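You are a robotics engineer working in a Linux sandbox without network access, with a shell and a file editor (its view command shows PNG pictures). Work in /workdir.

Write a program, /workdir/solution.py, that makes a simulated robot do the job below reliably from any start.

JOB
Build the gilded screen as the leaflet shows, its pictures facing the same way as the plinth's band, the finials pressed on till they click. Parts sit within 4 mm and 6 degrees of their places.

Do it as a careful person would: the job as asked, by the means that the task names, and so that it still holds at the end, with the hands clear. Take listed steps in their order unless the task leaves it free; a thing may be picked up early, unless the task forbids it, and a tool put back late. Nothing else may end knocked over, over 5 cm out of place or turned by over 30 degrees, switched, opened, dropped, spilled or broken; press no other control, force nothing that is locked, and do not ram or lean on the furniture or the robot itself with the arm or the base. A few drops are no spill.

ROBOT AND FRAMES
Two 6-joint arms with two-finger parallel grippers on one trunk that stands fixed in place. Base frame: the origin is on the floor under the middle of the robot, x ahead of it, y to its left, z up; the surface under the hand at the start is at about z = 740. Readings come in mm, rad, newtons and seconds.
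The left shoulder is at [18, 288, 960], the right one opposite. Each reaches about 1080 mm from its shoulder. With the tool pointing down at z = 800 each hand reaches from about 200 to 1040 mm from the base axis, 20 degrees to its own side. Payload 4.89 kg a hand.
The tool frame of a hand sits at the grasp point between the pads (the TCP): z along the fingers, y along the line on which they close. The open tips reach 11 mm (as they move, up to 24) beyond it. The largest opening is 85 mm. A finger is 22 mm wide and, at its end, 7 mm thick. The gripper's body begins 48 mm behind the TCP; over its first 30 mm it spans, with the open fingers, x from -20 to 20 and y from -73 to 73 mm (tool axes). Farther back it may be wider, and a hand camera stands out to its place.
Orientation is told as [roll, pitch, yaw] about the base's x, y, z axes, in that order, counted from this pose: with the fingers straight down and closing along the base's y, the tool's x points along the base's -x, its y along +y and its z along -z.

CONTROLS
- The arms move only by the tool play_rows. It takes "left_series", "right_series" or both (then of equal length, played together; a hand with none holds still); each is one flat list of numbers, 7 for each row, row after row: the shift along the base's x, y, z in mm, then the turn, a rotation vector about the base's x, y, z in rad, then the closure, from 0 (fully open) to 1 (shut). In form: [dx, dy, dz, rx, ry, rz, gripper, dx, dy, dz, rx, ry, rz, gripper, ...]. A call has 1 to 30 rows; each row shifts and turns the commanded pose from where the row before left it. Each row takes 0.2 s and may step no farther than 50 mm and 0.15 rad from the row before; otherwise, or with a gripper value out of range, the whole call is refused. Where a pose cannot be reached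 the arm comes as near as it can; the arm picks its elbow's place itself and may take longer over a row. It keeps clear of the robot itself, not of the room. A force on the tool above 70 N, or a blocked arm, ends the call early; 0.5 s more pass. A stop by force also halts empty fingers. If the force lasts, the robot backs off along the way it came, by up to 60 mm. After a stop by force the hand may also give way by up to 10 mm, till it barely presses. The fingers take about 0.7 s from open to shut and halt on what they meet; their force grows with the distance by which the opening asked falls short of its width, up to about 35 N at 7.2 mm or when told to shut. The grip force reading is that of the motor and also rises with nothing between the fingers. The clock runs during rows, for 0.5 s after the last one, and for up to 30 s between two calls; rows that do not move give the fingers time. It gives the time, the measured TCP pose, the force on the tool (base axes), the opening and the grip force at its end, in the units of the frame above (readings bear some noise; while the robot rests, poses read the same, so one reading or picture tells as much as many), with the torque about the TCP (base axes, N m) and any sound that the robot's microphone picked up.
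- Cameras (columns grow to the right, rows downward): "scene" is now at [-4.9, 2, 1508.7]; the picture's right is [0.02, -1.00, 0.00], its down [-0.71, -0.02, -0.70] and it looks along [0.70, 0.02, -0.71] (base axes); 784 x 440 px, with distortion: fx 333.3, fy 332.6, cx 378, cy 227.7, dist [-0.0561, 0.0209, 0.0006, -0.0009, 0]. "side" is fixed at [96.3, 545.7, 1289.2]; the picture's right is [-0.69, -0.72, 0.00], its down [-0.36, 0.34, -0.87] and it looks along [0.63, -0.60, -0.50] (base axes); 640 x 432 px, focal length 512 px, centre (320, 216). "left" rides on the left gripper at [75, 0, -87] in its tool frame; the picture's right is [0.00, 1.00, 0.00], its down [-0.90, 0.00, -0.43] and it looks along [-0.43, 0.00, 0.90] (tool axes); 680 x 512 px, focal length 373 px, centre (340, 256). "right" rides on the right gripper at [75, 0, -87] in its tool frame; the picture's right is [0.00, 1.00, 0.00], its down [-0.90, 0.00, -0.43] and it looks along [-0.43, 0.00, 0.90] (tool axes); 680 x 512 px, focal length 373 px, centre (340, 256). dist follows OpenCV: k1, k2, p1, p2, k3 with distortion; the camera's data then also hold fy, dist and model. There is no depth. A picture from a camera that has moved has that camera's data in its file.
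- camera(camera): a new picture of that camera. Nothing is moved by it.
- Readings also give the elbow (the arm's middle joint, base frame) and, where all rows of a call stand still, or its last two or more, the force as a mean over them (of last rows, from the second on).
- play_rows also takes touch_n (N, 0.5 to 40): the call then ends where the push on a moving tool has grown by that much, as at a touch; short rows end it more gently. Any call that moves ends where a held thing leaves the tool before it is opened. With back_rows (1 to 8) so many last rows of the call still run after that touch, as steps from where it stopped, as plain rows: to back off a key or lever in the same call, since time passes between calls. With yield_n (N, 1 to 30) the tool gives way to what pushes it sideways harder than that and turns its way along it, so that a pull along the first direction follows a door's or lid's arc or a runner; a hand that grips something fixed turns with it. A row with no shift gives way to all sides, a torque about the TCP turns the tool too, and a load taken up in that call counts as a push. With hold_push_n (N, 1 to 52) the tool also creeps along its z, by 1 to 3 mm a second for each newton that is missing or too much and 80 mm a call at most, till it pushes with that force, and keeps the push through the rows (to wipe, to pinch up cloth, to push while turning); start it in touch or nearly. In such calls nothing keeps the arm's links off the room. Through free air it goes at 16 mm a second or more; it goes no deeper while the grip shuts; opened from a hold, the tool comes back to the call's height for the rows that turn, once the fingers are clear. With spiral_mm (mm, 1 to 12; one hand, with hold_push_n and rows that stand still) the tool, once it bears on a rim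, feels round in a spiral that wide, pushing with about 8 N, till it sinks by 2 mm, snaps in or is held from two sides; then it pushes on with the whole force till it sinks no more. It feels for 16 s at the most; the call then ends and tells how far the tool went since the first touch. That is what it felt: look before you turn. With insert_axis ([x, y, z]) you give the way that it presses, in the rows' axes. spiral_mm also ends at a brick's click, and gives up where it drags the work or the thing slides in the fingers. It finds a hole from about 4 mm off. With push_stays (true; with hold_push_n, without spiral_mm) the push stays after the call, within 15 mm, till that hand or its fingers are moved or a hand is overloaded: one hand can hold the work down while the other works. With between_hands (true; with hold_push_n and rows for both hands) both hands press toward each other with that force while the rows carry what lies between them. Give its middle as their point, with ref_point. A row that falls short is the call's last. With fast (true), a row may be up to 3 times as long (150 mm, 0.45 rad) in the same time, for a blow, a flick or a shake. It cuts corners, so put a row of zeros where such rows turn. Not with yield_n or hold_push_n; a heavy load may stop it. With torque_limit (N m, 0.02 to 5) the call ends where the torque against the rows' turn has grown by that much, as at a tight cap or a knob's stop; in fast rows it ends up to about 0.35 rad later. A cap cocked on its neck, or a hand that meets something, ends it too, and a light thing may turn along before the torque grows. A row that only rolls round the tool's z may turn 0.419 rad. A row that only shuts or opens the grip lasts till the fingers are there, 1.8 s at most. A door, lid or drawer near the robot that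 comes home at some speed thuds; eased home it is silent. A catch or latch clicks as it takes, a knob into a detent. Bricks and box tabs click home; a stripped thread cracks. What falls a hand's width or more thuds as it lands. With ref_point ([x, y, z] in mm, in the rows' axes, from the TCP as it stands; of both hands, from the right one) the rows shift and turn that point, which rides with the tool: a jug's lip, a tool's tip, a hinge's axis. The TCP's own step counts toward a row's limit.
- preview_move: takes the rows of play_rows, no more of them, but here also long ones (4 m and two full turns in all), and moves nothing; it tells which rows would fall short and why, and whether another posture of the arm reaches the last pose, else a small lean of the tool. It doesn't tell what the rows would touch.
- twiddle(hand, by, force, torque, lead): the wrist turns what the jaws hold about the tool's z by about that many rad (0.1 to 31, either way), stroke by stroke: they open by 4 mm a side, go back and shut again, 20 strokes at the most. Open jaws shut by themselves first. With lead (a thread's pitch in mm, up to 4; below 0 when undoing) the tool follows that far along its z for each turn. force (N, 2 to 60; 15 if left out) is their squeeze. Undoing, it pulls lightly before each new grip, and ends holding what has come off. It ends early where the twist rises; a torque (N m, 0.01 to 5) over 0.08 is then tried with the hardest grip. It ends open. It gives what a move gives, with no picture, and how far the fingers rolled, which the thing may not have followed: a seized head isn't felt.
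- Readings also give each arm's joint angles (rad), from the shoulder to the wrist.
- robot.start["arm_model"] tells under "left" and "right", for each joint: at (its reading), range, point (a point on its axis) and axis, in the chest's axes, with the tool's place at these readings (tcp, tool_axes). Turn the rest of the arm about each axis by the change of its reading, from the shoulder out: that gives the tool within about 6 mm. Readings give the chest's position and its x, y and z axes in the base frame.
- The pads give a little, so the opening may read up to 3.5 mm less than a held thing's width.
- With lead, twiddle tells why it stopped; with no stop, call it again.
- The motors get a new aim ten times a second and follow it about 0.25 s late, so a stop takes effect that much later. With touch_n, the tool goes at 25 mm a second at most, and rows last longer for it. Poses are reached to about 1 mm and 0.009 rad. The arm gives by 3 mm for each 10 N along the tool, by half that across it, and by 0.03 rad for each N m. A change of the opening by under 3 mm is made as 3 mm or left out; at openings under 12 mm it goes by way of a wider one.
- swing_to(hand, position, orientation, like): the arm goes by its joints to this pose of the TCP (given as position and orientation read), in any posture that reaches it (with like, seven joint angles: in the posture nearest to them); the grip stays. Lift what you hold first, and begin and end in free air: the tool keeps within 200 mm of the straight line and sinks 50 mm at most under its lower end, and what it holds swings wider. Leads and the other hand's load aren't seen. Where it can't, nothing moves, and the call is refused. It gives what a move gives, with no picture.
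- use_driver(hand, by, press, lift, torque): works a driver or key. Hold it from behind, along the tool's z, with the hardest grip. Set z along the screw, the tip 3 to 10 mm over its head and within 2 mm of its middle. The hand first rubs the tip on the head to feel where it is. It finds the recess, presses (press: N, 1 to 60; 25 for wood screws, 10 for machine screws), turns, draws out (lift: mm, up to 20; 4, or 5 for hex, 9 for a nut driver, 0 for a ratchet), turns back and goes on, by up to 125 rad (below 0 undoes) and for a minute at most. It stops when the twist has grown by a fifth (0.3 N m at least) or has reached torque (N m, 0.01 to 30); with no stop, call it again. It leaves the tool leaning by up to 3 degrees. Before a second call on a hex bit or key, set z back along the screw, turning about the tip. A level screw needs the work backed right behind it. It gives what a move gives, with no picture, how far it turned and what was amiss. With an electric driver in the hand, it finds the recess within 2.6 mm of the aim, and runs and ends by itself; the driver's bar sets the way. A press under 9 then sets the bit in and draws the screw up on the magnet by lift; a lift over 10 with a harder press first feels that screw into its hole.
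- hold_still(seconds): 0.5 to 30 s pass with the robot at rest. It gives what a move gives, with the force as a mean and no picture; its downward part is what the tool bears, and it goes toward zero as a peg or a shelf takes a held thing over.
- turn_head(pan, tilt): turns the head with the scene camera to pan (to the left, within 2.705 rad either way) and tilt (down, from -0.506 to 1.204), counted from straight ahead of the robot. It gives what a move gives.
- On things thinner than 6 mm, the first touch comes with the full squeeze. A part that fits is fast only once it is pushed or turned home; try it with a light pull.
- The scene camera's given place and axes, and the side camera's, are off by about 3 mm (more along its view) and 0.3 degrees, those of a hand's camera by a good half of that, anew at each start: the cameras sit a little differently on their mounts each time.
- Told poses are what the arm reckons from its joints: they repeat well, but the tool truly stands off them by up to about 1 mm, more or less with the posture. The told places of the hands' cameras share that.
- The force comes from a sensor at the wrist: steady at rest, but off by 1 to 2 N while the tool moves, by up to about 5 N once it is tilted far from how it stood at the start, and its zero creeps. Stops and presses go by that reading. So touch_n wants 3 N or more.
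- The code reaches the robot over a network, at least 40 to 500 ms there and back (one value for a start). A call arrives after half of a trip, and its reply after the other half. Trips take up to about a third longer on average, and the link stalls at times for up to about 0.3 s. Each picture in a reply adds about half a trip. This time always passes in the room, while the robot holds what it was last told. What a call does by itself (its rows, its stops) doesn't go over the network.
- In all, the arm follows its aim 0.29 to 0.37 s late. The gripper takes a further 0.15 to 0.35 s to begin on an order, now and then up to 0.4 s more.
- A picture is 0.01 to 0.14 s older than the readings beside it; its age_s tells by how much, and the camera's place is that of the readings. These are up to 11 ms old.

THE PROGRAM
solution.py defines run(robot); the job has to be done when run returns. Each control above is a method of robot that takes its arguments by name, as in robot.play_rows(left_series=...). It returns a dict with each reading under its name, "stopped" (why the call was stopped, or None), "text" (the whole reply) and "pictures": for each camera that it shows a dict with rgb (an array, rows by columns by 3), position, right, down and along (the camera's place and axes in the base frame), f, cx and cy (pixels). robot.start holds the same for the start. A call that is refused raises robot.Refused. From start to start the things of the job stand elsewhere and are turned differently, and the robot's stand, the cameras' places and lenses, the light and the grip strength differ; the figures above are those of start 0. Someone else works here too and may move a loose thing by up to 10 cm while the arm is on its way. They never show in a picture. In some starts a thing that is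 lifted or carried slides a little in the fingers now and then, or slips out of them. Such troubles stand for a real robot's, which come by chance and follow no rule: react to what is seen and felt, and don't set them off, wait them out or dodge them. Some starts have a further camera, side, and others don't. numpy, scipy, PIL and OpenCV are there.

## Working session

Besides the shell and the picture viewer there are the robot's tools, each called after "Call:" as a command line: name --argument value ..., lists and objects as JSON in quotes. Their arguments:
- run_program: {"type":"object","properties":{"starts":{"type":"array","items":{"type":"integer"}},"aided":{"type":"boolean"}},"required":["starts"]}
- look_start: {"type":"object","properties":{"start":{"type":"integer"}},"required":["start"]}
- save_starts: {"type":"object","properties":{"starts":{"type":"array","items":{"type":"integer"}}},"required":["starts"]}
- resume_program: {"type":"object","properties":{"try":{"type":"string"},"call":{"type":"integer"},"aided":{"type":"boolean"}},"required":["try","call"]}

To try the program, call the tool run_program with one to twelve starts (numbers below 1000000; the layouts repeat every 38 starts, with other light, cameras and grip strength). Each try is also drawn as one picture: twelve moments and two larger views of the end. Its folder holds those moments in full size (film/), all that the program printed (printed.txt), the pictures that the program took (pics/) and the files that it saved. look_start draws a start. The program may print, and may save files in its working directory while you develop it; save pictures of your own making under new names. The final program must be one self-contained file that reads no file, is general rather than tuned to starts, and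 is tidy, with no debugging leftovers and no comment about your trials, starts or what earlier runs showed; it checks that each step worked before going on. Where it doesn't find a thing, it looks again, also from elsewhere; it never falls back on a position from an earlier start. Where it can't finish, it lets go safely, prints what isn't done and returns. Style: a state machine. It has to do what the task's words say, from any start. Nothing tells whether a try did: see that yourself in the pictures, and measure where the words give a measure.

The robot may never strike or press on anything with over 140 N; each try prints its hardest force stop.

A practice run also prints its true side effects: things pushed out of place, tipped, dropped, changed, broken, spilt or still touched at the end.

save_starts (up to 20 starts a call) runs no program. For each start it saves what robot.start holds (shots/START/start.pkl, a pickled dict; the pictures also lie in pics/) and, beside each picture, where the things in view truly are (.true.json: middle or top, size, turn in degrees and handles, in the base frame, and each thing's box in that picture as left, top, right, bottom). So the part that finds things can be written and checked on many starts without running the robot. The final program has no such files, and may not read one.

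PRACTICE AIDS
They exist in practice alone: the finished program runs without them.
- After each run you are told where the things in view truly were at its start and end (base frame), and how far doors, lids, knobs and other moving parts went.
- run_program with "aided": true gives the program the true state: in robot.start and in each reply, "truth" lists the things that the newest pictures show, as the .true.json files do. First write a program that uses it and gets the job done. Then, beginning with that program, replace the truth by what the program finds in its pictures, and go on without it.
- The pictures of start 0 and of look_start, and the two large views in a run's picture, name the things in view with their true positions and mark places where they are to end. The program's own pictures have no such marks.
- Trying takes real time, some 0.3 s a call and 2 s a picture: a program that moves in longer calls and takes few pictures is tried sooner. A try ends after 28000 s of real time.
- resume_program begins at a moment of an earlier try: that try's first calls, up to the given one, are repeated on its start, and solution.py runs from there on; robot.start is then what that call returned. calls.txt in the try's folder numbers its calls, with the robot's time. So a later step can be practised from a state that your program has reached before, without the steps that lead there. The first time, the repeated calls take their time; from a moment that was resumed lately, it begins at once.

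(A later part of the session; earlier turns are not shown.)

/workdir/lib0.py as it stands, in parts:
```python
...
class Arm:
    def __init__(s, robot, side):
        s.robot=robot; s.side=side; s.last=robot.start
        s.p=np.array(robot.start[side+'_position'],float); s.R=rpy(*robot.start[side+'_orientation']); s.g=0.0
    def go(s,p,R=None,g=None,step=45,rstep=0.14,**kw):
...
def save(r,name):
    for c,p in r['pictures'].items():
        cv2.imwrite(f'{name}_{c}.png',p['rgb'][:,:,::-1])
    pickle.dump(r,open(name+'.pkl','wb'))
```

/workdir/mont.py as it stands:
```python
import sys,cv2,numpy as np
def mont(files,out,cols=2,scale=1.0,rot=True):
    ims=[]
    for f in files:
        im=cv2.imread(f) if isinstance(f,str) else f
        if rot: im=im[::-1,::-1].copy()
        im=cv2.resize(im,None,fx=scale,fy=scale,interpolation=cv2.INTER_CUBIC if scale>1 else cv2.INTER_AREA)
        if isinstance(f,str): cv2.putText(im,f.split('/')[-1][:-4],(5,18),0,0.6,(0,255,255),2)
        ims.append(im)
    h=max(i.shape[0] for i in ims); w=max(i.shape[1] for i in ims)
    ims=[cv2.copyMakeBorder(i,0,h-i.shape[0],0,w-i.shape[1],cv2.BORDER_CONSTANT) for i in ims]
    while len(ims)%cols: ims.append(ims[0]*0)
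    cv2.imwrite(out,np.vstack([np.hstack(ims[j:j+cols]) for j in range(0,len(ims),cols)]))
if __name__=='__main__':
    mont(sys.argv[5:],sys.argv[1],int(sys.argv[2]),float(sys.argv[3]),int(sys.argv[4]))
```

View /workdir/v/a.png

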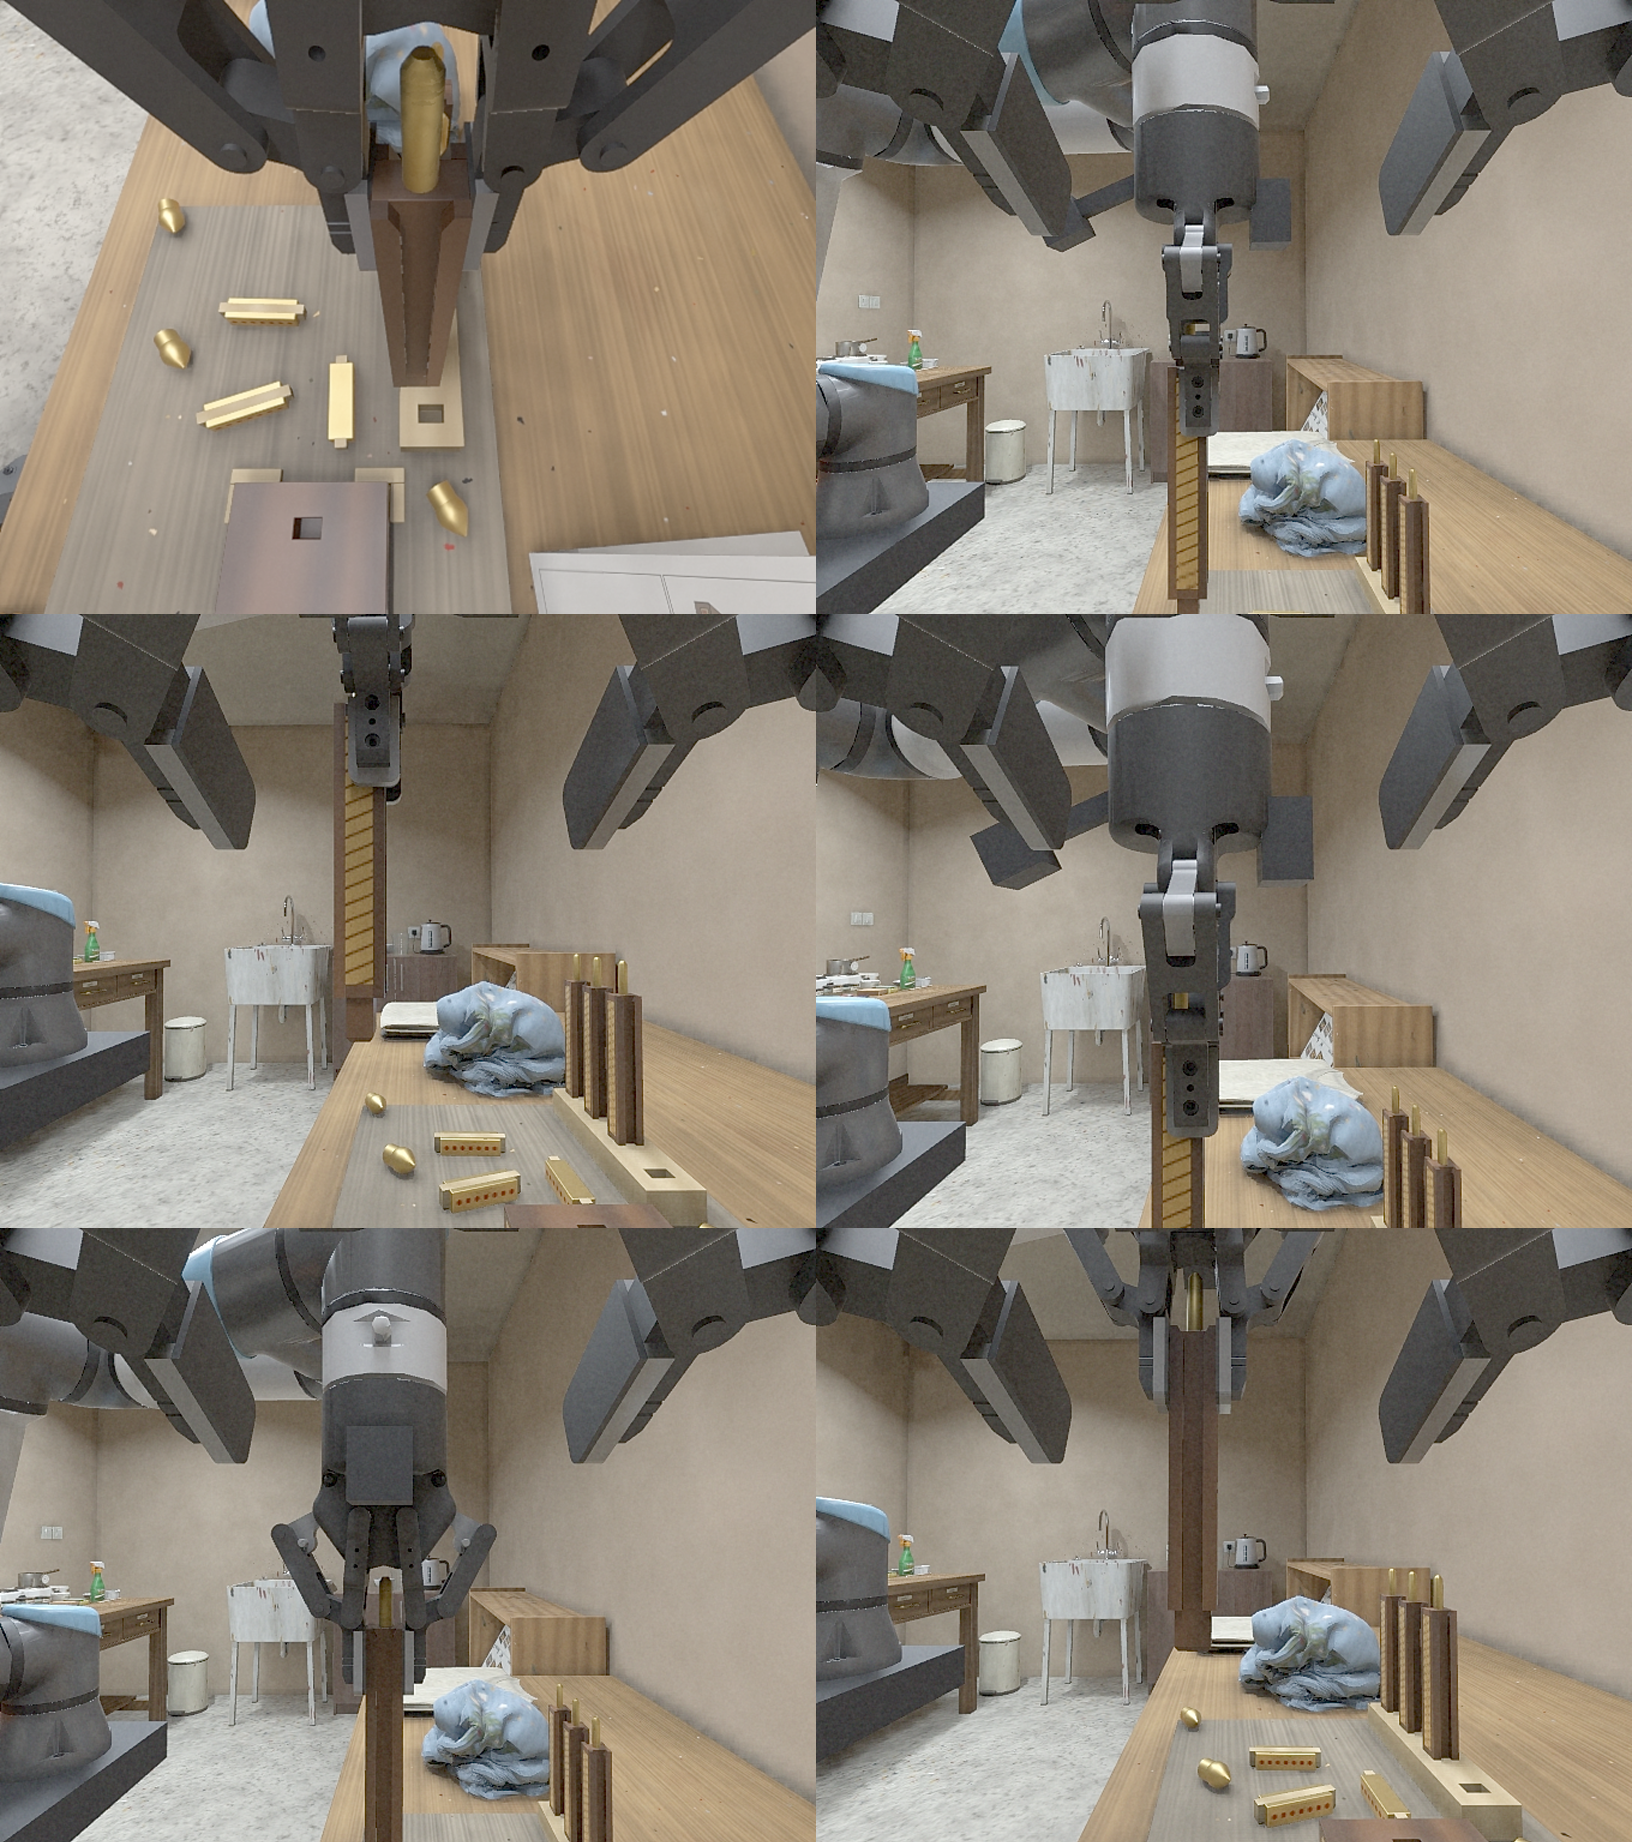

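```bash
cd /workdir; cat > dev.py <<'E'
import pickle,cv2,numpy as np
def load(path,c=None):
    r=pickle.load(open(path,'rb')); p=r['pictures'][c or list(r['pictures'])[0]]; return p,r
def proj(p,X):
    X=np.asarray(X,float)-p['position']; z=X@p['along']
    return np.stack([p['cx']+p['f']*(X@p['right'])/z,p['cy']+p['f']*(X@p['down'])/z],-1)
def rect(p,o,u,v,ru,rv,s,gamma=0.6,grid=10):
    """orthographic view of the plane through o spanned by u (right) and v (up)"""
    a=np.arange(ru[0],ru[1],1/s); b=np.arange(rv[1],rv[0],-1/s)
    X=np.array(o,float)+a[None,:,None]*np.array(u,float)+b[:,None,None]*np.array(v,float)
    uv=proj(p,X).astype(np.float32)-0.5
    im=cv2.remap(p['rgb'][:,:,::-1].copy(),uv[...,0],uv[...,1],cv2.INTER_CUBIC)
    im=(np.power(im/255.,gamma)*255).astype(np.uint8); ov=im.copy()
    for k in range(int(np.ceil(ru[0]/grid))*grid,int(ru[1]),grid):
        x=int(round((k-ru[0])*s)); cv2.line(ov,(x,0),(x,im.shape[0]),(0,255,0),1); cv2.putText(im,str(k),(x+1,12),0,0.35,(0,255,255),1); cv2.putText(ov,str(k),(x+1,12),0,0.35,(0,255,255),1)
    for k in range(int(np.ceil(rv[0]/grid))*grid,int(rv[1]),grid):
        y=int(round((rv[1]-k)*s)); cv2.line(ov,(0,y),(im.shape[1],y),(0,255,0),1); cv2.putText(im,str(k),(1,y-1),0,0.35,(0,255,255),1); cv2.putText(ov,str(k),(1,y-1),0,0.35,(0,255,255),1)
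    return cv2.addWeighted(im,0.75,ov,0.25,0)
E
python3 - <<'E'
from dev import *
from mont import mont
D='runs/005_start0/'
p,r=load(D+'g2.pkl'); o=np.array(r['left_position'])
a=rect(p,o,[1,0,0],[0,0,1],(-110,80),(-40,160),4.5)
p,r=load(D+'g1.pkl'); 
b=rect(p,o+[0,-11,0],[1,0,0],[0,0,1],(-50,30),(-160,40),4.5)
p,r=load(D+'g4.pkl'); 
c=rect(p,o+[0,-4,0],[1,0,0],[0,0,1],(-40,40),(-145,55),4.5)
cv2.imwrite('v/a.png',np.hstack([a,b,c]))
E
```

```text
(no output)
```

View /workdir/v/a.png

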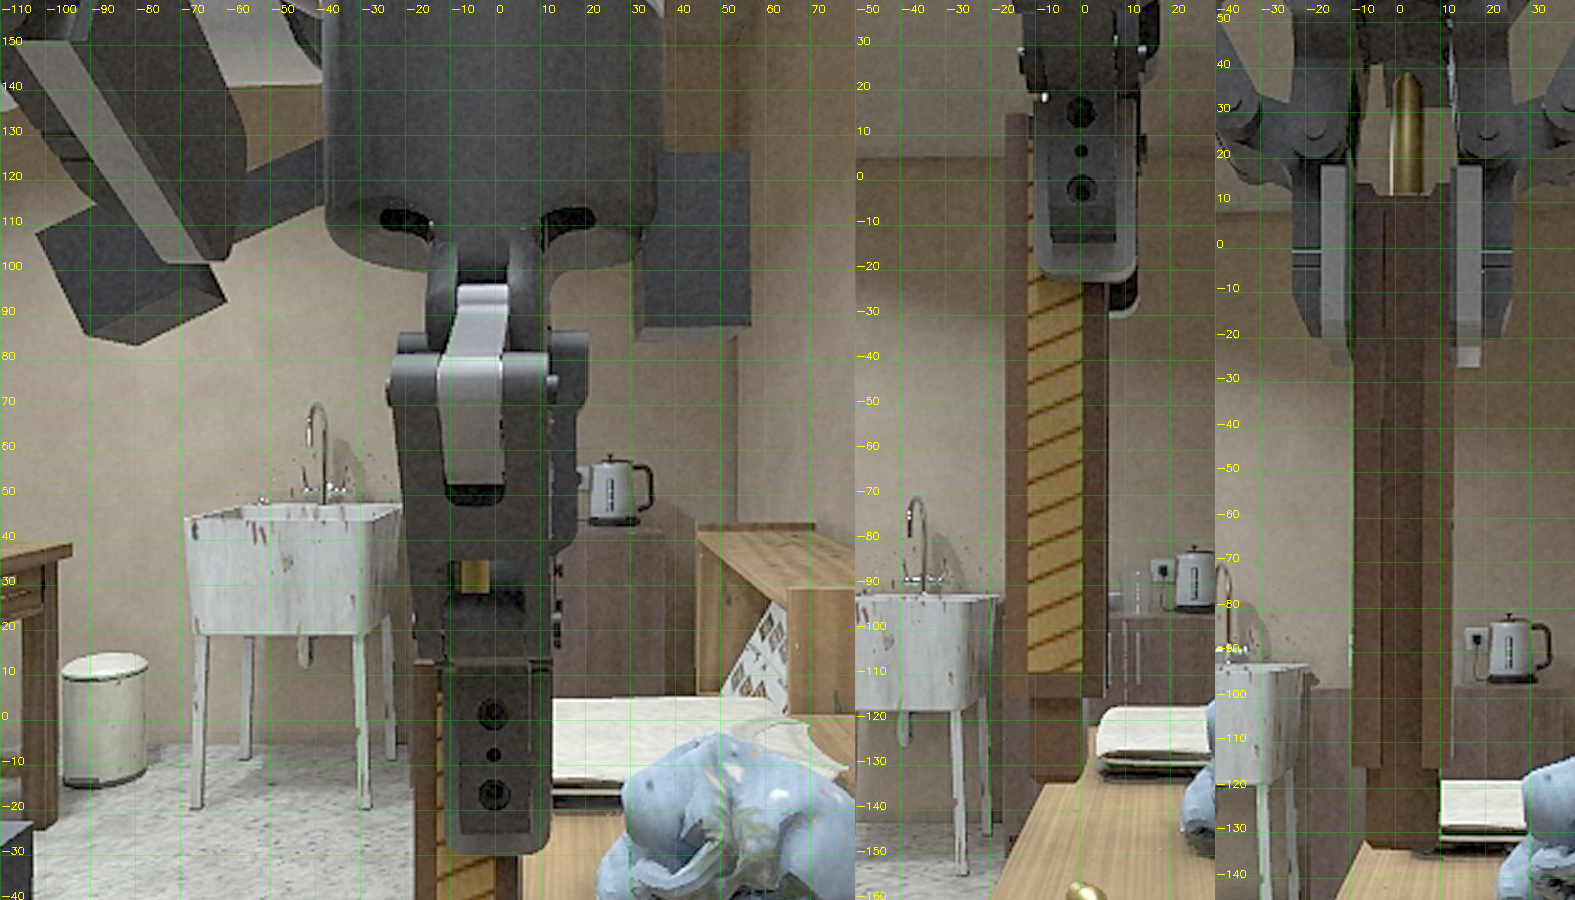

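```bash
cd /workdir; python3 - <<'E'
import cv2,numpy as np,pickle
from mont import mont
ims=[]
for i in [1,4,7,8,10,13,14,18,20,25,28,34,35,36,37,12]:
    s=pickle.load(open(f'shots/{i}/start.pkl','rb'))
    im=s['pictures']['left']['rgb'][::-1,::-1,::-1].copy(); cv2.putText(im,str(i),(10,30),0,1,(0,255,255),2); ims.append(im)
mont(ims,'v/a.png',4,0.72,False)
E
```

```text
(no output)
```

View /workdir/v/a.png

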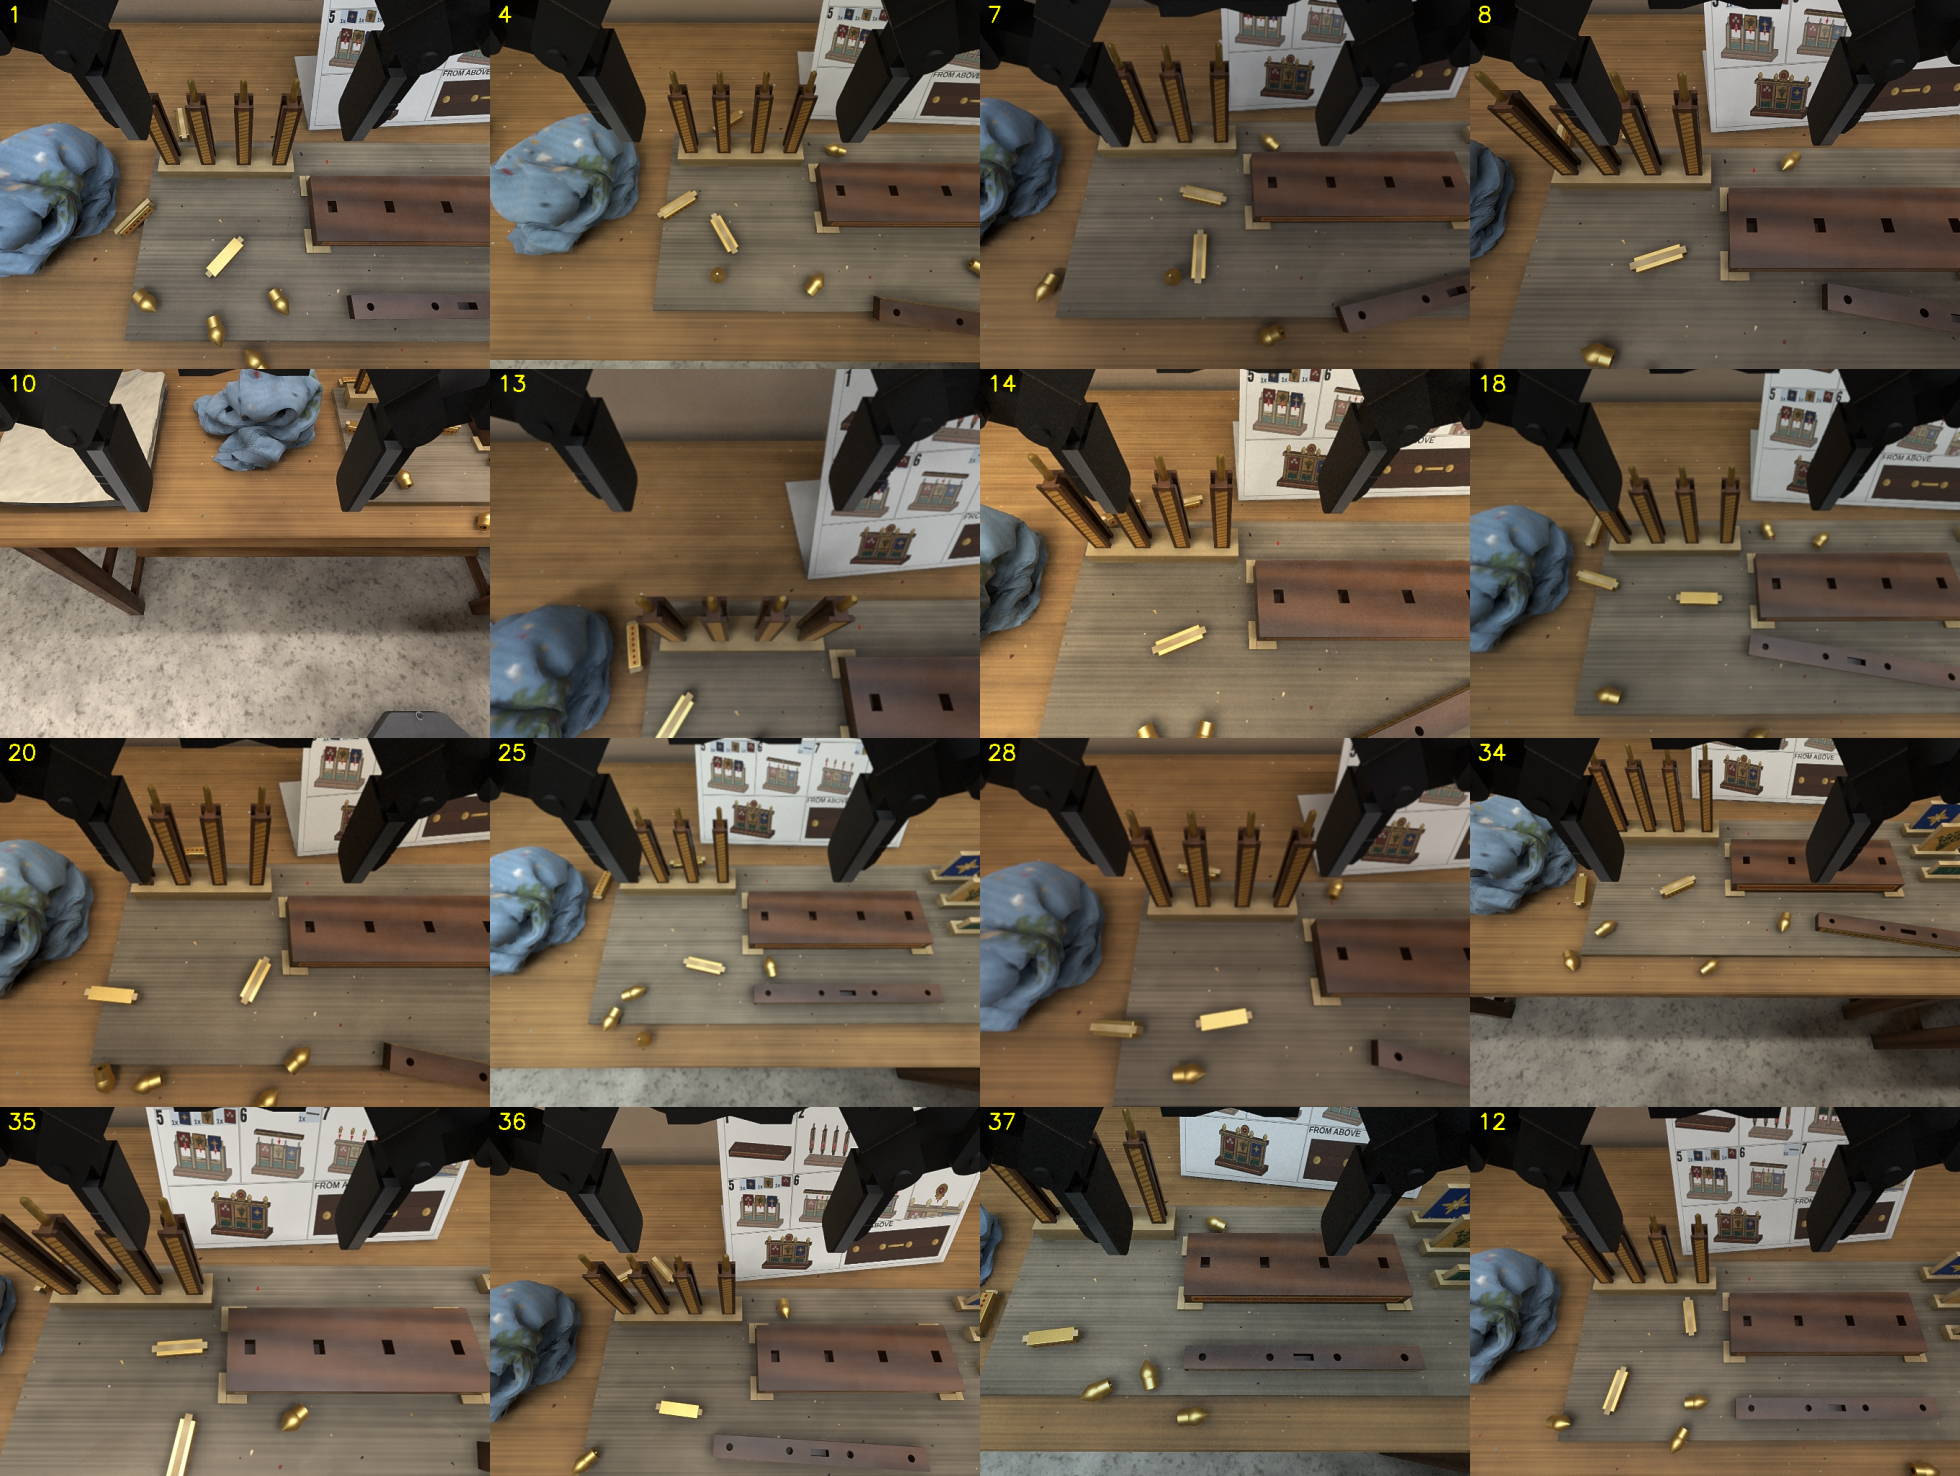

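```bash
cd /workdir; python3 - <<'E'
import cv2,numpy as np,pickle
from mont import mont
ims=[]
for i in [4,13,25,20,28,37]:
    s=pickle.load(open(f'shots/{i}/start.pkl','rb'))
    im=s['pictures']['left']['rgb'][::-1,::-1].astype(np.float32)
    im=np.log(cv2.GaussianBlur(im,(0,0),1.0)+4)
    g=(im[...,1]-im[...,2])-0.9*(im[...,0]-im[...,1])
    g=g-np.median(g)
    v=np.clip(g*400+80,0,255).astype(np.uint8)
    ims.append(cv2.applyColorMap(v,cv2.COLORMAP_INFERNO))
mont(ims,'v/a.png',3,0.9,False)
E
```

```text
(no output)
```

View /workdir/v/a.png

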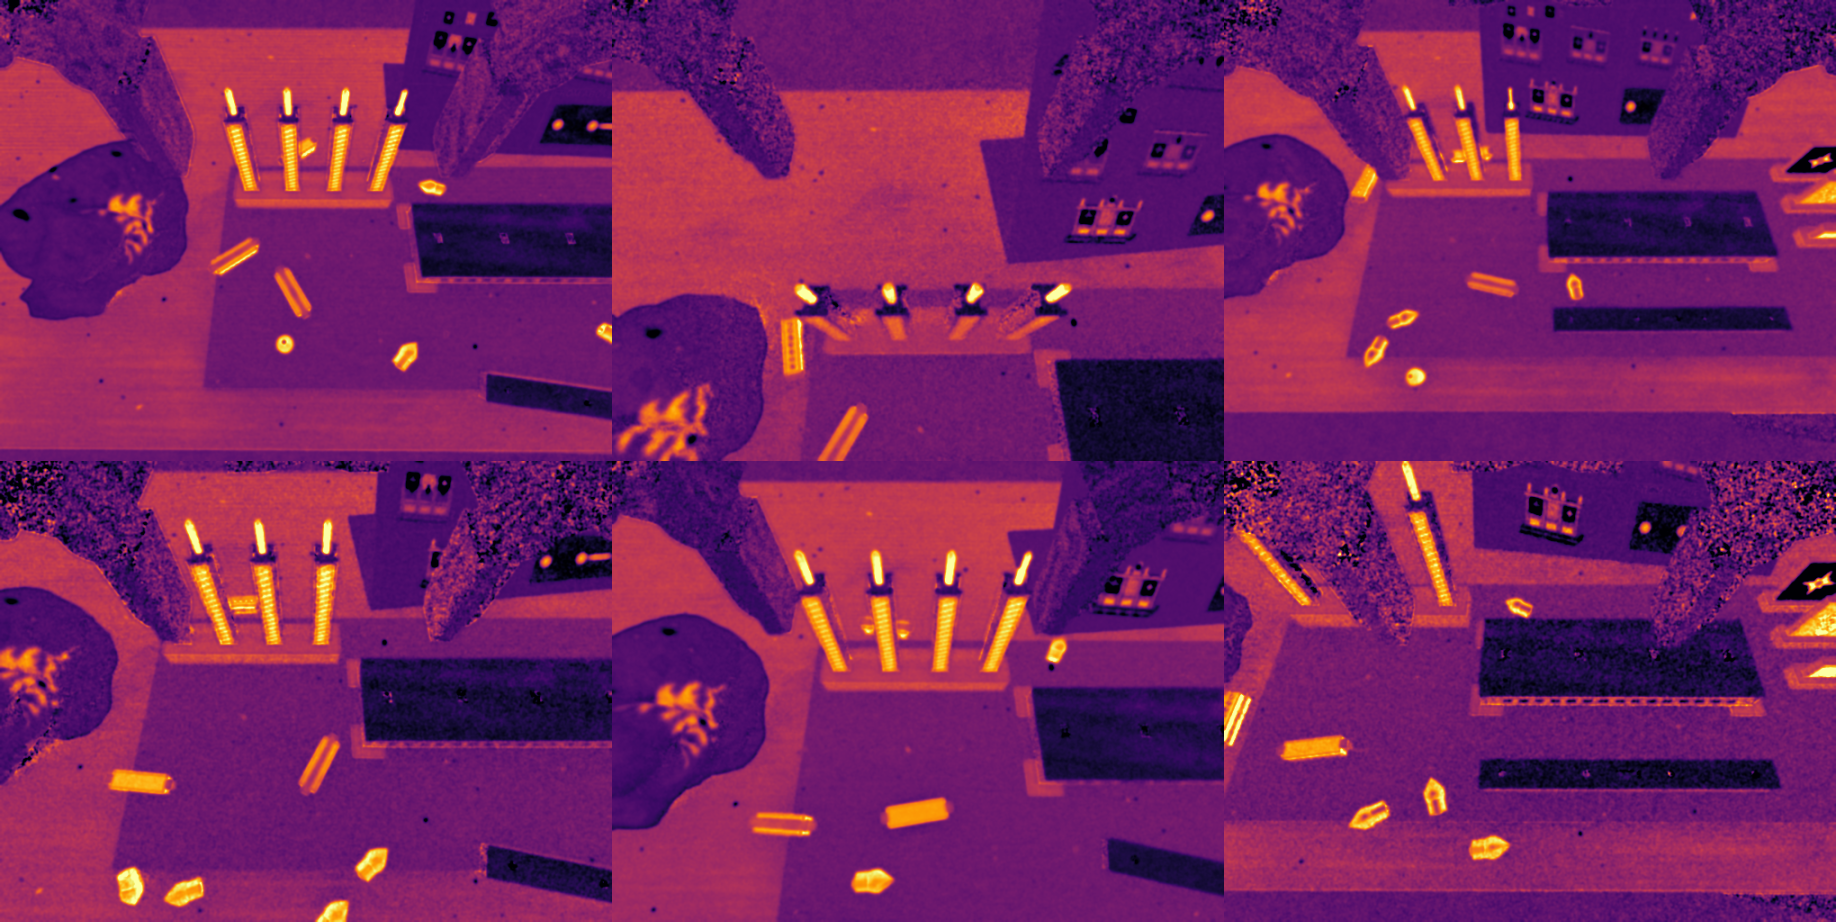

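```bash
mkdir -p /workdir/src; cd /workdir; cat > src/a_head.py <<'E'
"""Builds the gilded screen: posts, green panels, rails, pictures, beam, finials, crest.

Every part is found by fitting its outline to pictures of the hand cameras, is measured again
in the fingers before it is set in, and is looked at once more when it has been let go.
Lengths are in mm and angles in rad; a pose is a 4 x 4 matrix in the robot's base frame.
"""
import itertools

import cv2
import numpy as np
from scipy.spatial.transform import Rotation

E
cat > src/b_geom.py <<'E'

# ------------------------------------------------------------------ poses and boxes

X, Y, Z = np.eye(3)
QUARTER = np.pi / 2


def pose(position=(0, 0, 0), turn=(0, 0, 0)):
    """A pose from a position and a rotation vector or matrix."""
    turn = np.asarray(turn, float)
    result = np.eye(4)
    result[:3, :3] = turn if turn.ndim == 2 else cv2.Rodrigues(turn)[0]
    result[:3, 3] = position
    return result


def spin(axis, angle):
    return pose(turn=np.asarray(axis, float) * angle)


def inverse(frame):
    return pose(-frame[:3, :3].T @ frame[:3, 3], frame[:3, :3].T)


def apply(frame, points):
    return np.asarray(points, float) @ frame[:3, :3].T + frame[:3, 3]


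def shifted(frame, shift):
    """The pose moved along the base's axes."""
    return pose(shift) @ frame


def turn_between(start, end):
    """The rotation vector, in the base's axes, that leads from one pose to another."""
    return Rotation.from_matrix(end[:3, :3] @ start[:3, :3].T).as_rotvec()


def unit(vector):
    return vector / (np.linalg.norm(vector, axis=-1, keepdims=True) + 1e-12)


def norm(vector):
    return float(np.linalg.norm(vector))


def box(x, y, z, frame=None):
    """A box, as its pose and half sizes, from its ranges along the axes of a frame."""
    ranges = np.array([x, y, z], float)
    middle = pose(ranges.mean(1))
    return (middle if frame is None else frame @ middle), np.abs(ranges[:, 1] - ranges[:, 0]) / 2


def placed(frame, boxes):
    return [(frame @ middle, half) for middle, half in boxes]


def in_boxes(points, boxes):
    """The points in the frame of each box (boxes x points x 3), and the half sizes."""
    frames = np.array([middle for middle, _ in boxes])
    local = (points[None] - frames[:, None, :3, 3]) @ frames[:, :3, :3]
    return local, np.array([half for _, half in boxes])[:, None]


def distance_to(points, boxes):
    """How far each point is from the nearest box; below 0 inside."""
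    if not boxes:
        return np.full(len(points), np.inf)
    local, half = in_boxes(points, boxes)
    beyond = np.abs(local) - half
    return (np.linalg.norm(np.maximum(beyond, 0), axis=2) + np.minimum(beyond.max(2), 0)).min(0)


def hidden(eye, points, boxes, shrink=0.15):
    """Which of the points the boxes hide from the eye."""
    if not boxes or not len(points):
        return np.zeros(len(points), bool)
    local, half = in_boxes(np.vstack([eye, points]), boxes)
    ray = local[:, 1:] - local[:, :1] + 1e-9
    low, high = (-half + shrink - local[:, :1]) / ray, (half - shrink - local[:, :1]) / ray
    enter, leave = np.minimum(low, high).max(2), np.maximum(low, high).min(2)
    return ((enter < leave) & (enter < 1) & (leave > 0)).any(0)

E
cat > src/c_shape.py <<'E'

# ------------------------------------------------------------------ shapes

def line(start, end, step=2.5):
    """Points along a straight edge, each with its direction."""
    start, end = np.array(start, float), np.array(end, float)
    count = max(2, round(norm(end - start) / step))
    share = (np.arange(count) + 0.5)[:, None] / count
    return np.hstack([start + share * (end - start), np.tile(unit(end - start), (count, 1))])


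def circle(radius, frame, count=20):
    angle = (np.arange(count) + 0.5) * 2 * np.pi / count
    outward = np.stack([np.cos(angle), np.sin(angle), 0 * angle], 1)
    return np.hstack([apply(frame, radius * outward), np.cross(Z, outward) @ frame[:3, :3].T])


def box_edges(solid, step=2.5):
    middle, half = solid
    edges = []
    for axis in range(3):
        for signs in itertools.product((-1, 1), repeat=2):
            start, end = (apply(middle, np.insert(signs, axis, side) * half) for side in (-1, 1))
            edges.append(line(start, end, min(max(step, half[axis] / 12), 6)))
    return np.vstack(edges)


class Lathe:
    """A body of revolution about the z axis of a frame; its profile lists (z, radius)."""

    def __init__(self, profile, frame=np.eye(4), count=24):
        self.frame = frame
        profile = np.array(profile, float)
        run = unit(np.diff(profile, axis=0))
        normals = np.stack([-run[:, 1], run[:, 0]], 1)
        self.flanks = np.array([
            [*(a + (b - a) * (i + 0.5) / parts), *normal]
            for a, b, normal in zip(profile, profile[1:], normals) if abs(normal[1]) > 0.1
            for parts in [max(1, round(norm(b - a) / 1.5))] for i in range(parts)])
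        self.rings = np.vstack([circle(r, pose((0, 0, z)), count) for z, r in profile[1:-1]])
        self.before, self.after = np.repeat(normals[:-1], count, 0), np.repeat(normals[1:], count, 0)

    def outline(self, eye):
        """The silhouette and the creases that an eye sees."""
        eye = apply(inverse(self.frame), eye)
        z, radius, axial, radial = self.flanks.T
        cosine = (radius - axial / radial * (eye[2] - z)) / (np.hypot(*eye[:2]) + 1e-9)
        edges = []
        for side in (-1, 1):
            angle = np.arctan2(eye[1], eye[0]) + side * np.arccos(np.clip(cosine, -1, 1))
            cos, sin = np.cos(angle), np.sin(angle)
            edges.append(np.stack([radius * cos, radius * sin, z, -axial * cos, -axial * sin, radial],
                                  1)[np.abs(cosine) < 0.98])
        sight = eye - self.rings[:, :3]
        sight = np.stack([sight[:, 2], (sight * np.cross(self.rings[:, 3:], Z)).sum(1)], 1)
        first, second = (sight * self.before).sum(1) > 0, (sight * self.after).sum(1) > 0
        sharp = (self.before * self.after).sum(1) < 0.3
        edges = np.vstack(edges + [self.rings[(first != second) | (sharp & first)]])
        return np.hstack([apply(self.frame, edges[:, :3]), edges[:, 3:] @ self.frame[:3, :3].T])


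class Shape:
    """A part made of boxes and turned bodies, with marks: further lines on its faces."""

    def __init__(self, boxes=(), lathes=(), marks=(), cores=(), hull=()):
        self.lathes = lathes
        self.cores = list(boxes) + list(cores)
        self.hull = list(hull) or list(boxes)
        self.edges = np.vstack([self.true_edges(solid, list(boxes)) for solid in boxes]
                               + list(marks) + [np.zeros((0, 6))])

    @staticmethod
    def true_edges(solid, boxes):
        """The edges of one box that remain edges when all boxes are joined."""
        edges = box_edges(solid)
        first = np.roll(np.abs(edges[:, 3:]), 1, 1) * 0.05
        second = np.roll(first, 1, 1)
        filled = sum((distance_to(edges[:, :3] + a * first + b * second, boxes) < 0).astype(int)
                     for a in (-1, 1) for b in (-1, 1))
        return edges[filled % 2 == 1]

    def outline(self, eye):
        """Points and directions of the edges that an eye in the part's frame sees."""
        edges = np.vstack([self.edges] + [lathe.outline(eye) for lathe in self.lathes])
        return edges[~hidden(eye, edges[:, :3], self.cores)]

E
cat > src/e_view.py <<'E'

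# ------------------------------------------------------------------ pictures

BINS = 12


def sample(image, pixels):
    """Reads an image between its pixels; the last axis of pixels holds column and row."""
    flat = pixels.reshape(-1, 2).astype(np.float32) - 0.5
    rows = -(-len(flat) // 1024)
    grid = np.resize(flat, (rows, 1024, 2))
    values = cv2.remap(image, grid, None, cv2.INTER_LINEAR, borderMode=cv2.BORDER_REPLICATE)
    return values.reshape(rows * 1024, -1)[:len(flat)].reshape(pixels.shape[:-1] + image.shape[2:])


class View:
    """One picture with its camera's pose and the boxes that stand in its way."""

    def __init__(self, picture, correction=np.eye(4), blockers=()):
        axes = np.stack([picture[name] for name in ('right', 'down', 'along')], 1)
        self.told = pose(picture['position'], Rotation.from_matrix(axes).as_matrix())
        self.camera = self.told @ correction
        self.focal = np.array([picture['f'], picture.get('fy', picture['f'])])
        self.centre = np.array([picture['cx'], picture['cy']])
        self.distortion = picture.get('dist')
        self.blockers = list(blockers)
        self.rgb = picture['rgb']
        self.size = np.array(self.rgb.shape[1::-1])
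        rgb = self.rgb.astype(np.float32)
        self.light = np.log(cv2.GaussianBlur(rgb.mean(2), (0, 0), 0.7) + 25)
        red, green, blue = cv2.split(np.log(cv2.GaussianBlur(rgb, (0, 0), 1.0) + 10))
        self.gold = green - blue - 0.9 * (red - green)
        self.red = red - green
        self.colour = cv2.merge([self.light, 1.2 * self.gold, 1.2 * self.red])
        self.strengths = {}

    @property
    def eye(self):
        return self.camera[:3, 3]

    def pixels(self, points):
        """Where points, given in the camera's frame, appear."""
        flat = points[..., :2] / np.maximum(points[..., 2:], 1.0)
        if self.distortion is not None:
            square = np.minimum((flat ** 2).sum(-1, keepdims=True), 4.0)
            flat = flat * (1 + self.distortion[0] * square + self.distortion[1] * square ** 2)
        return flat * self.focal + self.centre

    def project(self, points):
        return self.pixels(apply(inverse(self.camera), points))

    def inside(self, pixels, border=4):
        return ((pixels > border) & (pixels < self.size - border)).all(-1)

    def sees(self, points, blockers=()):
        ahead = (points - self.eye) @ self.camera[:3, 2] > 20
        return (ahead & self.inside(self.project(points))
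                & ~hidden(self.eye, points, self.blockers + list(blockers)))

    def outline(self, shape, frame, blockers=()):
        """The visible edge points of a part, in its own frame, and their normals in the picture."""
        edges = shape.outline(apply(inverse(frame), self.eye))
        edges = edges[self.sees(apply(frame, edges[:, :3]), blockers)]
        points = apply(frame, edges[:, :3])
        run = self.project(points + edges[:, 3:] @ frame[:3, :3].T) - self.project(points)
        length = np.linalg.norm(run, axis=1)
        keep = length * np.linalg.norm(points - self.eye, axis=1) > 0.2 * self.focal[0]
        return edges[keep, :3], (run[:, ::-1] * (1, -1))[keep] / length[keep, None]

    def strength(self, spread):
        """For each direction and pixel: how clearly an edge lies within spread pixels (0 to 1)."""
        if spread not in self.strengths:
            dx = cv2.Sobel(self.colour, cv2.CV_32F, 1, 0, scale=1 / 8)
            dy = cv2.Sobel(self.colour, cv2.CV_32F, 0, 1, scale=1 / 8)
            xx, xy, yy = (cv2.GaussianBlur(v.sum(2), (0, 0), 0.6) for v in (dx * dx, dx * dy, dy * dy))
            maps = []
            for angle in np.arange(BINS) * np.pi / BINS:
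                cos, sin = np.float32(np.cos(angle)), np.float32(np.sin(angle))
                across = np.maximum(cos * cos * xx + 2 * cos * sin * xy + sin * sin * yy, 0)
                edge = np.maximum(np.sqrt(across) - 1.5 * np.sqrt(np.abs(xx + yy - across)), 0) ** 2
                edge = edge / (edge + 0.035 ** 2)
                if spread:
                    edge = cv2.GaussianBlur(cv2.dilate(edge, np.ones((2 * spread + 1,) * 2)),
                                            (0, 0), 0.6 * spread)
                maps.append(np.pad(edge[1:-1, 1:-1], 1))
            self.strengths[spread] = np.stack(maps)
        return self.strengths[spread]

    def score(self, points, normals, spread):
        """Sums the edge strength over points (tries x points x 3) for each try."""
        bins = np.round(np.arctan2(normals[:, 1], normals[:, 0]) * BINS / np.pi).astype(int) % BINS
        pixels = np.clip(self.project(points), 0, self.size - 1).astype(int)
        return self.strength(spread)[bins, pixels[..., 1], pixels[..., 0]].sum(-1)

    def nearest_edges(self, pixels, normals, reach):
        """Along each normal: the offset to the likeliest edge, and how clear it is (0 to 1)."""
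        offsets = np.arange(-reach - 1.5, reach + 1.6, 0.5)
        spots = pixels[:, None] + offsets[None, :, None] * normals[:, None]
        along = (normals[:, ::-1] * (1, -1))[:, None]
        profile = sum(sample(self.colour, spots + side * along) for side in (-1, 0, 1)) / 3
        slope = np.linalg.norm(profile[:, 4:] - profile[:, :-4], axis=2) / 2
        left, middle, right = slope[:, :-2], slope[:, 1:-1], slope[:, 2:]
        offsets = offsets[3:-3]
        clear = middle ** 2 / (middle ** 2 + 0.03 ** 2) * ((middle >= left) & (middle > right))
        best = (clear * np.exp(-0.5 * (offsets / reach) ** 2)).argmax(1)
        rows = np.arange(len(best))
        bend = np.minimum((left - 2 * middle + right)[rows, best], -1e-6)
        fine = np.clip(0.25 * (left - right)[rows, best] / bend, -0.25, 0.25)
        return offsets[best] + fine, clear[rows, best]


def nudge(change):
    """A small pose from a shift and a rotation vector."""
    return pose(change[:3], change[3:])


def adjust(terms, sigma, reaches):
    """Least squares on edges, near zero by sigma.

    Each term is (view, shape, blockers, relative), where relative(unknowns) is the pose of the
    shape in the frame of the view's camera. Returns the unknowns and each term's matched and
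    expected number of edge points.
    """
    sigma = np.asarray(sigma, float)
    unknowns = np.zeros(len(sigma))
    for reach in reaches:
        rows, misses, weights, matches = [], [], [], []
        for view, shape, blockers, relative in terms:
            frame = relative(unknowns)
            points, normals = view.outline(shape, view.camera @ frame, blockers)
            if not len(points):
                matches.append((0.0, 0))
                continue
            pixels = view.pixels(apply(frame, points))
            miss, clear = view.nearest_edges(pixels, normals, reach)
            moved = [view.pixels(apply(relative(unknowns + step), points))
                     for step in np.diag(sigma * 1e-3)]
            rows.append(((np.array(moved) - pixels) * normals).sum(2).T * 1e3)
            misses.append(miss)
            weights.append(clear)
            matches.append((float((clear * np.exp(-0.5 * (miss / 0.8) ** 2)).sum()), len(points)))
        if rows:
            rows, misses, weights = np.vstack(rows), np.concatenate(misses), np.concatenate(weights)
            step = np.zeros(len(sigma))
            for _ in range(4):
                robust = weights / (1 + ((misses - rows @ step) / (0.4 * reach)) ** 2) ** 2 * 2 / reach
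                normal = (rows.T * robust) @ rows + np.eye(len(sigma))
                step = np.linalg.solve(normal, (rows.T * robust) @ misses - unknowns / sigma)
            unknowns = unknowns + step * sigma
    return unknowns, np.array(matches)


def refine(shape, frame, views, sigma, blockers=(), reaches=(3, 3, 2, 2, 1.5, 1.5), axes=None):
    """Fits a part's pose to pictures; returns the pose and the share of its edges that match.

    sigma bounds the shifts along and turns about the given axes (the base's by default).
    """
    pivot = pose(frame[:3, 3], np.eye(3) if axes is None else axes[:3, :3])
    rest = inverse(pivot) @ frame
    terms = [(view, shape, blockers,
              lambda change, seen=inverse(view.camera) @ pivot: seen @ nudge(change) @ rest)
             for view in views]
    change, matches = adjust(terms, sigma, reaches)
    return pivot @ nudge(change) @ rest, matches[:, 0].sum() / (matches[:, 1].sum() + 5)


def scan(shape, frames, shifts, views, spread, blockers=(), most=90):
    """Tries each pose with each shift; returns (score, pose) of its best shift, best first."""
    found = []
    for frame in frames:
        total, count = np.zeros(len(shifts)), 5
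        for view in views:
            points, normals = view.outline(shape, frame, blockers)
            every = 1 + len(points) // most
            points, normals = apply(frame, points[::every]), normals[::every]
            total += view.score(points[None] + shifts[:, None], normals, spread)
            count += len(points)
        found.append((total.max() / count, shifted(frame, shifts[total.argmax()])))
    return sorted(found, key=lambda entry: -entry[0])


def lattice(*ranges):
    """All shifts made of steps along some directions; each range is (direction, extent, step)."""
    shifts = np.zeros((1, 3))
    for direction, extent, step in ranges:
        steps = np.arange(-round(extent / step), round(extent / step) + 1) * step
        shifts = (shifts[:, None] + steps[None, :, None] * direction).reshape(-1, 3)
    return shifts

E
cat > dv.py <<'E'
"""dev helpers: load the sources, draw overlays"""
import pickle,glob,json,os,sys,time
for f in sorted(glob.glob('/workdir/src/[a-y]_*.py')): exec(compile(open(f).read(),f,'exec'))
from mont import mont
def pic(path):
    if path.endswith('.pkl'):
        r=pickle.load(open(path,'rb')); return r['pictures'][list(r['pictures'])[0]]
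    p=json.load(open(path[:-4]+'.json')); p['rgb']=cv2.imread(path)[:,:,::-1].copy(); return p
def overlay(view,items,s=3,crop=True,gamma=0.7,pad=25,blockers=()):
    im=(np.power(view.rgb[:,:,::-1]/255.,gamma)*255).astype(np.uint8)
    im=cv2.resize(im,None,fx=s,fy=s,interpolation=cv2.INTER_CUBIC); allp=[]
    for sh,fr in items:
        pts,n=view.outline(sh,fr,blockers); px=view.project(apply(fr,pts)); allp.append(px)
        for u in px: cv2.circle(im,(int((u[0]*s-.5)*16),int((u[1]*s-.5)*16)),14,(255,255,0),-1,cv2.LINE_AA,4)
    allp=np.vstack(allp)
    if crop and len(allp):
        a=np.maximum(allp.min(0)-pad,0)*s; b=(allp.max(0)+pad)*s
        im=im[int(a[1]):int(b[1]),int(a[0]):int(b[0])]
    return im
E
cat > t3.py <<'E'
from dv import *
D='runs/005_start0/'
vs=[View(pic(D+f'p{i}.pkl')) for i in range(8)]
def sq(y,h,z=0): 
    c=[(-h,y-h,z),(h,y-h,z),(h,y+h,z),(-h,y+h,z)]
    return np.vstack([line(c[i],c[(i+1)%4],1.5) for i in range(4)])
def mk(h,pitch,L=145,W=45,H=24): return Shape([box((-W,W),(-L,L),(-H,0))],marks=[sq(pitch*k,h) for k in(-1.5,-.5,.5,1.5)])
def mks(h,pitch): return Shape(marks=[sq(pitch*k,h) for k in(-1.5,-.5,.5,1.5)])
sh=mks(7.5,80)
r=scan(sh,[pose((724,-45,z)) for z in range(768,784,2)],lattice((X,20,1),(Y,20,1)),vs,1)
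print([(round(a,2),b[:3,3]) for a,b in r[:3]])
fr=r[0][1]
for h,pitch in [(7,80),(7.25,80),(7.5,80),(7.75,80),(8,80),(7.5,79.5),(7.5,80.5)]:
    sh=mks(h,pitch)
    terms=[(v,sh,(),lambda x,v=v: inverse(v.told@nudge(x[6:]))@fr@nudge(x[:6])) for v in vs]
    x,m=adjust(terms,[10,10,10,.03,.03,.03,2,2,2,.004,.004,.004],(4,3,3,2,2,1.5,1.5))
    print(h,pitch,np.round((fr@nudge(x[:6]))[:3,3],2),np.round(x[3:6],4),np.round(x[6:9],2),np.round(x[9:],4),np.round(m[:,0]/m[:,1],2))
E
python3 t3.py
```

```text
[(np.float64(0.45), array([712., -48., 782.])), (np.float64(0.43), array([713., -48., 780.])), (np.float64(0.38), array([714., -48., 778.]))]
7 80 [711.73 -47.25 784.93] [-0.0007  0.0065 -0.0015] [ 0.72  2.7  -0.64] [ 0.0047 -0.0001  0.0016] [0.54 0.07 0.52 0.25 0.4  0.25 0.28 0.56]
7.25 80 [711.39 -46.97 784.49] [-0.0025  0.0149 -0.0019] [ 1.08  1.79 -0.96] [ 0.0032 -0.0018  0.0007] [0.48 0.11 0.51 0.21 0.48 0.27 0.31 0.54]
7.5 80 [711.27 -46.64 785.16] [-0.0004 -0.0604 -0.0015] [ 0.81  1.86 -1.59] [0.0048 0.0003 0.0014] [0.47 0.26 0.51 0.19 0.41 0.29 0.28 0.59]
7.75 80 [711.24 -46.68 784.09] [-0.0029 -0.0498  0.0014] [ 1.27 -0.   -0.67] [ 0.     -0.0015 -0.0021] [0.45 0.22 0.48 0.26 0.39 0.26 0.25 0.53]
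8 80 [711.59 -47.14 784.05] [-0.0013 -0.0178  0.0014] [ 2.61  0.33 -0.32] [ 0.0011 -0.0076 -0.0023] [0.39 0.24 0.37 0.32 0.48 0.21 0.36 0.48]
7.5 79.5 [711.71 -46.69 784.96] [-0.0094 -0.016  -0.0037] [ 0.74  2.27 -2.43] [0.0042 0.0029 0.0016] [0.44 0.14 0.36 0.3  0.42 0.26 0.32 0.43]
7.5 80.5 [711.33 -46.62 784.95] [-0.0021 -0.0607 -0.0019] [ 1.14  1.69 -2.55] [ 0.0033 -0.001   0.0014] [0.48 0.26 0.51 0.18 0.34 0.29 0.27 0.58]
```

```bash
cd /workdir; sed -i 's/pose((724,-45,z)) for z in range(768,784,2)\],lattice((X,20,1),(Y,20,1))/pose((724,-45,z)) for z in range(768,794,2)],lattice((X,40,1),(Y,20,1))/' t3.py; cat >> t3.py <<'E'
sh=mks(7.5,80)
mont([overlay(v,[(sh,fr)],1,False) for v in vs[:6]],'v/a.png',3,1,False)
E
python3 t3.py
```

```text
[(np.float64(0.45), array([711., -45., 784.])), (np.float64(0.45), array([712., -48., 782.])), (np.float64(0.43), array([711., -47., 786.]))]
7 80 [711.38 -43.81 784.84] [-0.0024  0.0114 -0.0024] [ 0.66  2.5  -0.21] [ 0.0057 -0.0012  0.0015] [0.29 0.26 0.41 0.38 0.37 0.33 0.28 0.31]
7.25 80 [711.22 -44.25 785.03] [ 0.0056 -0.0094  0.    ] [ 1.03  2.21 -1.14] [ 0.0056 -0.0016  0.0017] [0.26 0.27 0.5  0.31 0.44 0.32 0.26 0.26]
7.5 80 [710.96 -44.14 784.37] [-0.0005  0.0044 -0.0007] [0.05 1.12 0.21] [0.0045 0.0024 0.0018] [0.24 0.26 0.42 0.48 0.36 0.36 0.24 0.29]
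7.75 80 [711.18 -44.33 784.69] [ 0.0003 -0.0432 -0.001 ] [ 1.1   1.48 -0.51] [ 0.0061 -0.0007  0.0016] [0.27 0.25 0.32 0.48 0.35 0.31 0.24 0.4 ]
8 80 [711.08 -44.31 783.89] [-0.0024 -0.0221 -0.0015] [1.13 0.53 0.41] [0.0053 0.0001 0.0006] [0.33 0.25 0.33 0.35 0.41 0.31 0.29 0.46]
7.5 79.5 [710.94 -43.66 785.05] [-0.0023 -0.0524 -0.0024] [ 0.98  1.7  -0.21] [ 0.0066 -0.0021  0.0017] [0.24 0.2  0.47 0.4  0.4  0.35 0.27 0.36]
7.5 80.5 [711.13 -44.43 784.19] [-0.003  -0.0669  0.0043] [-1.27 -0.46  0.3 ] [-0.0015  0.0091 -0.0026] [0.29 0.24 0.38 0.43 0.33 0.33 0.22 0.43]
```

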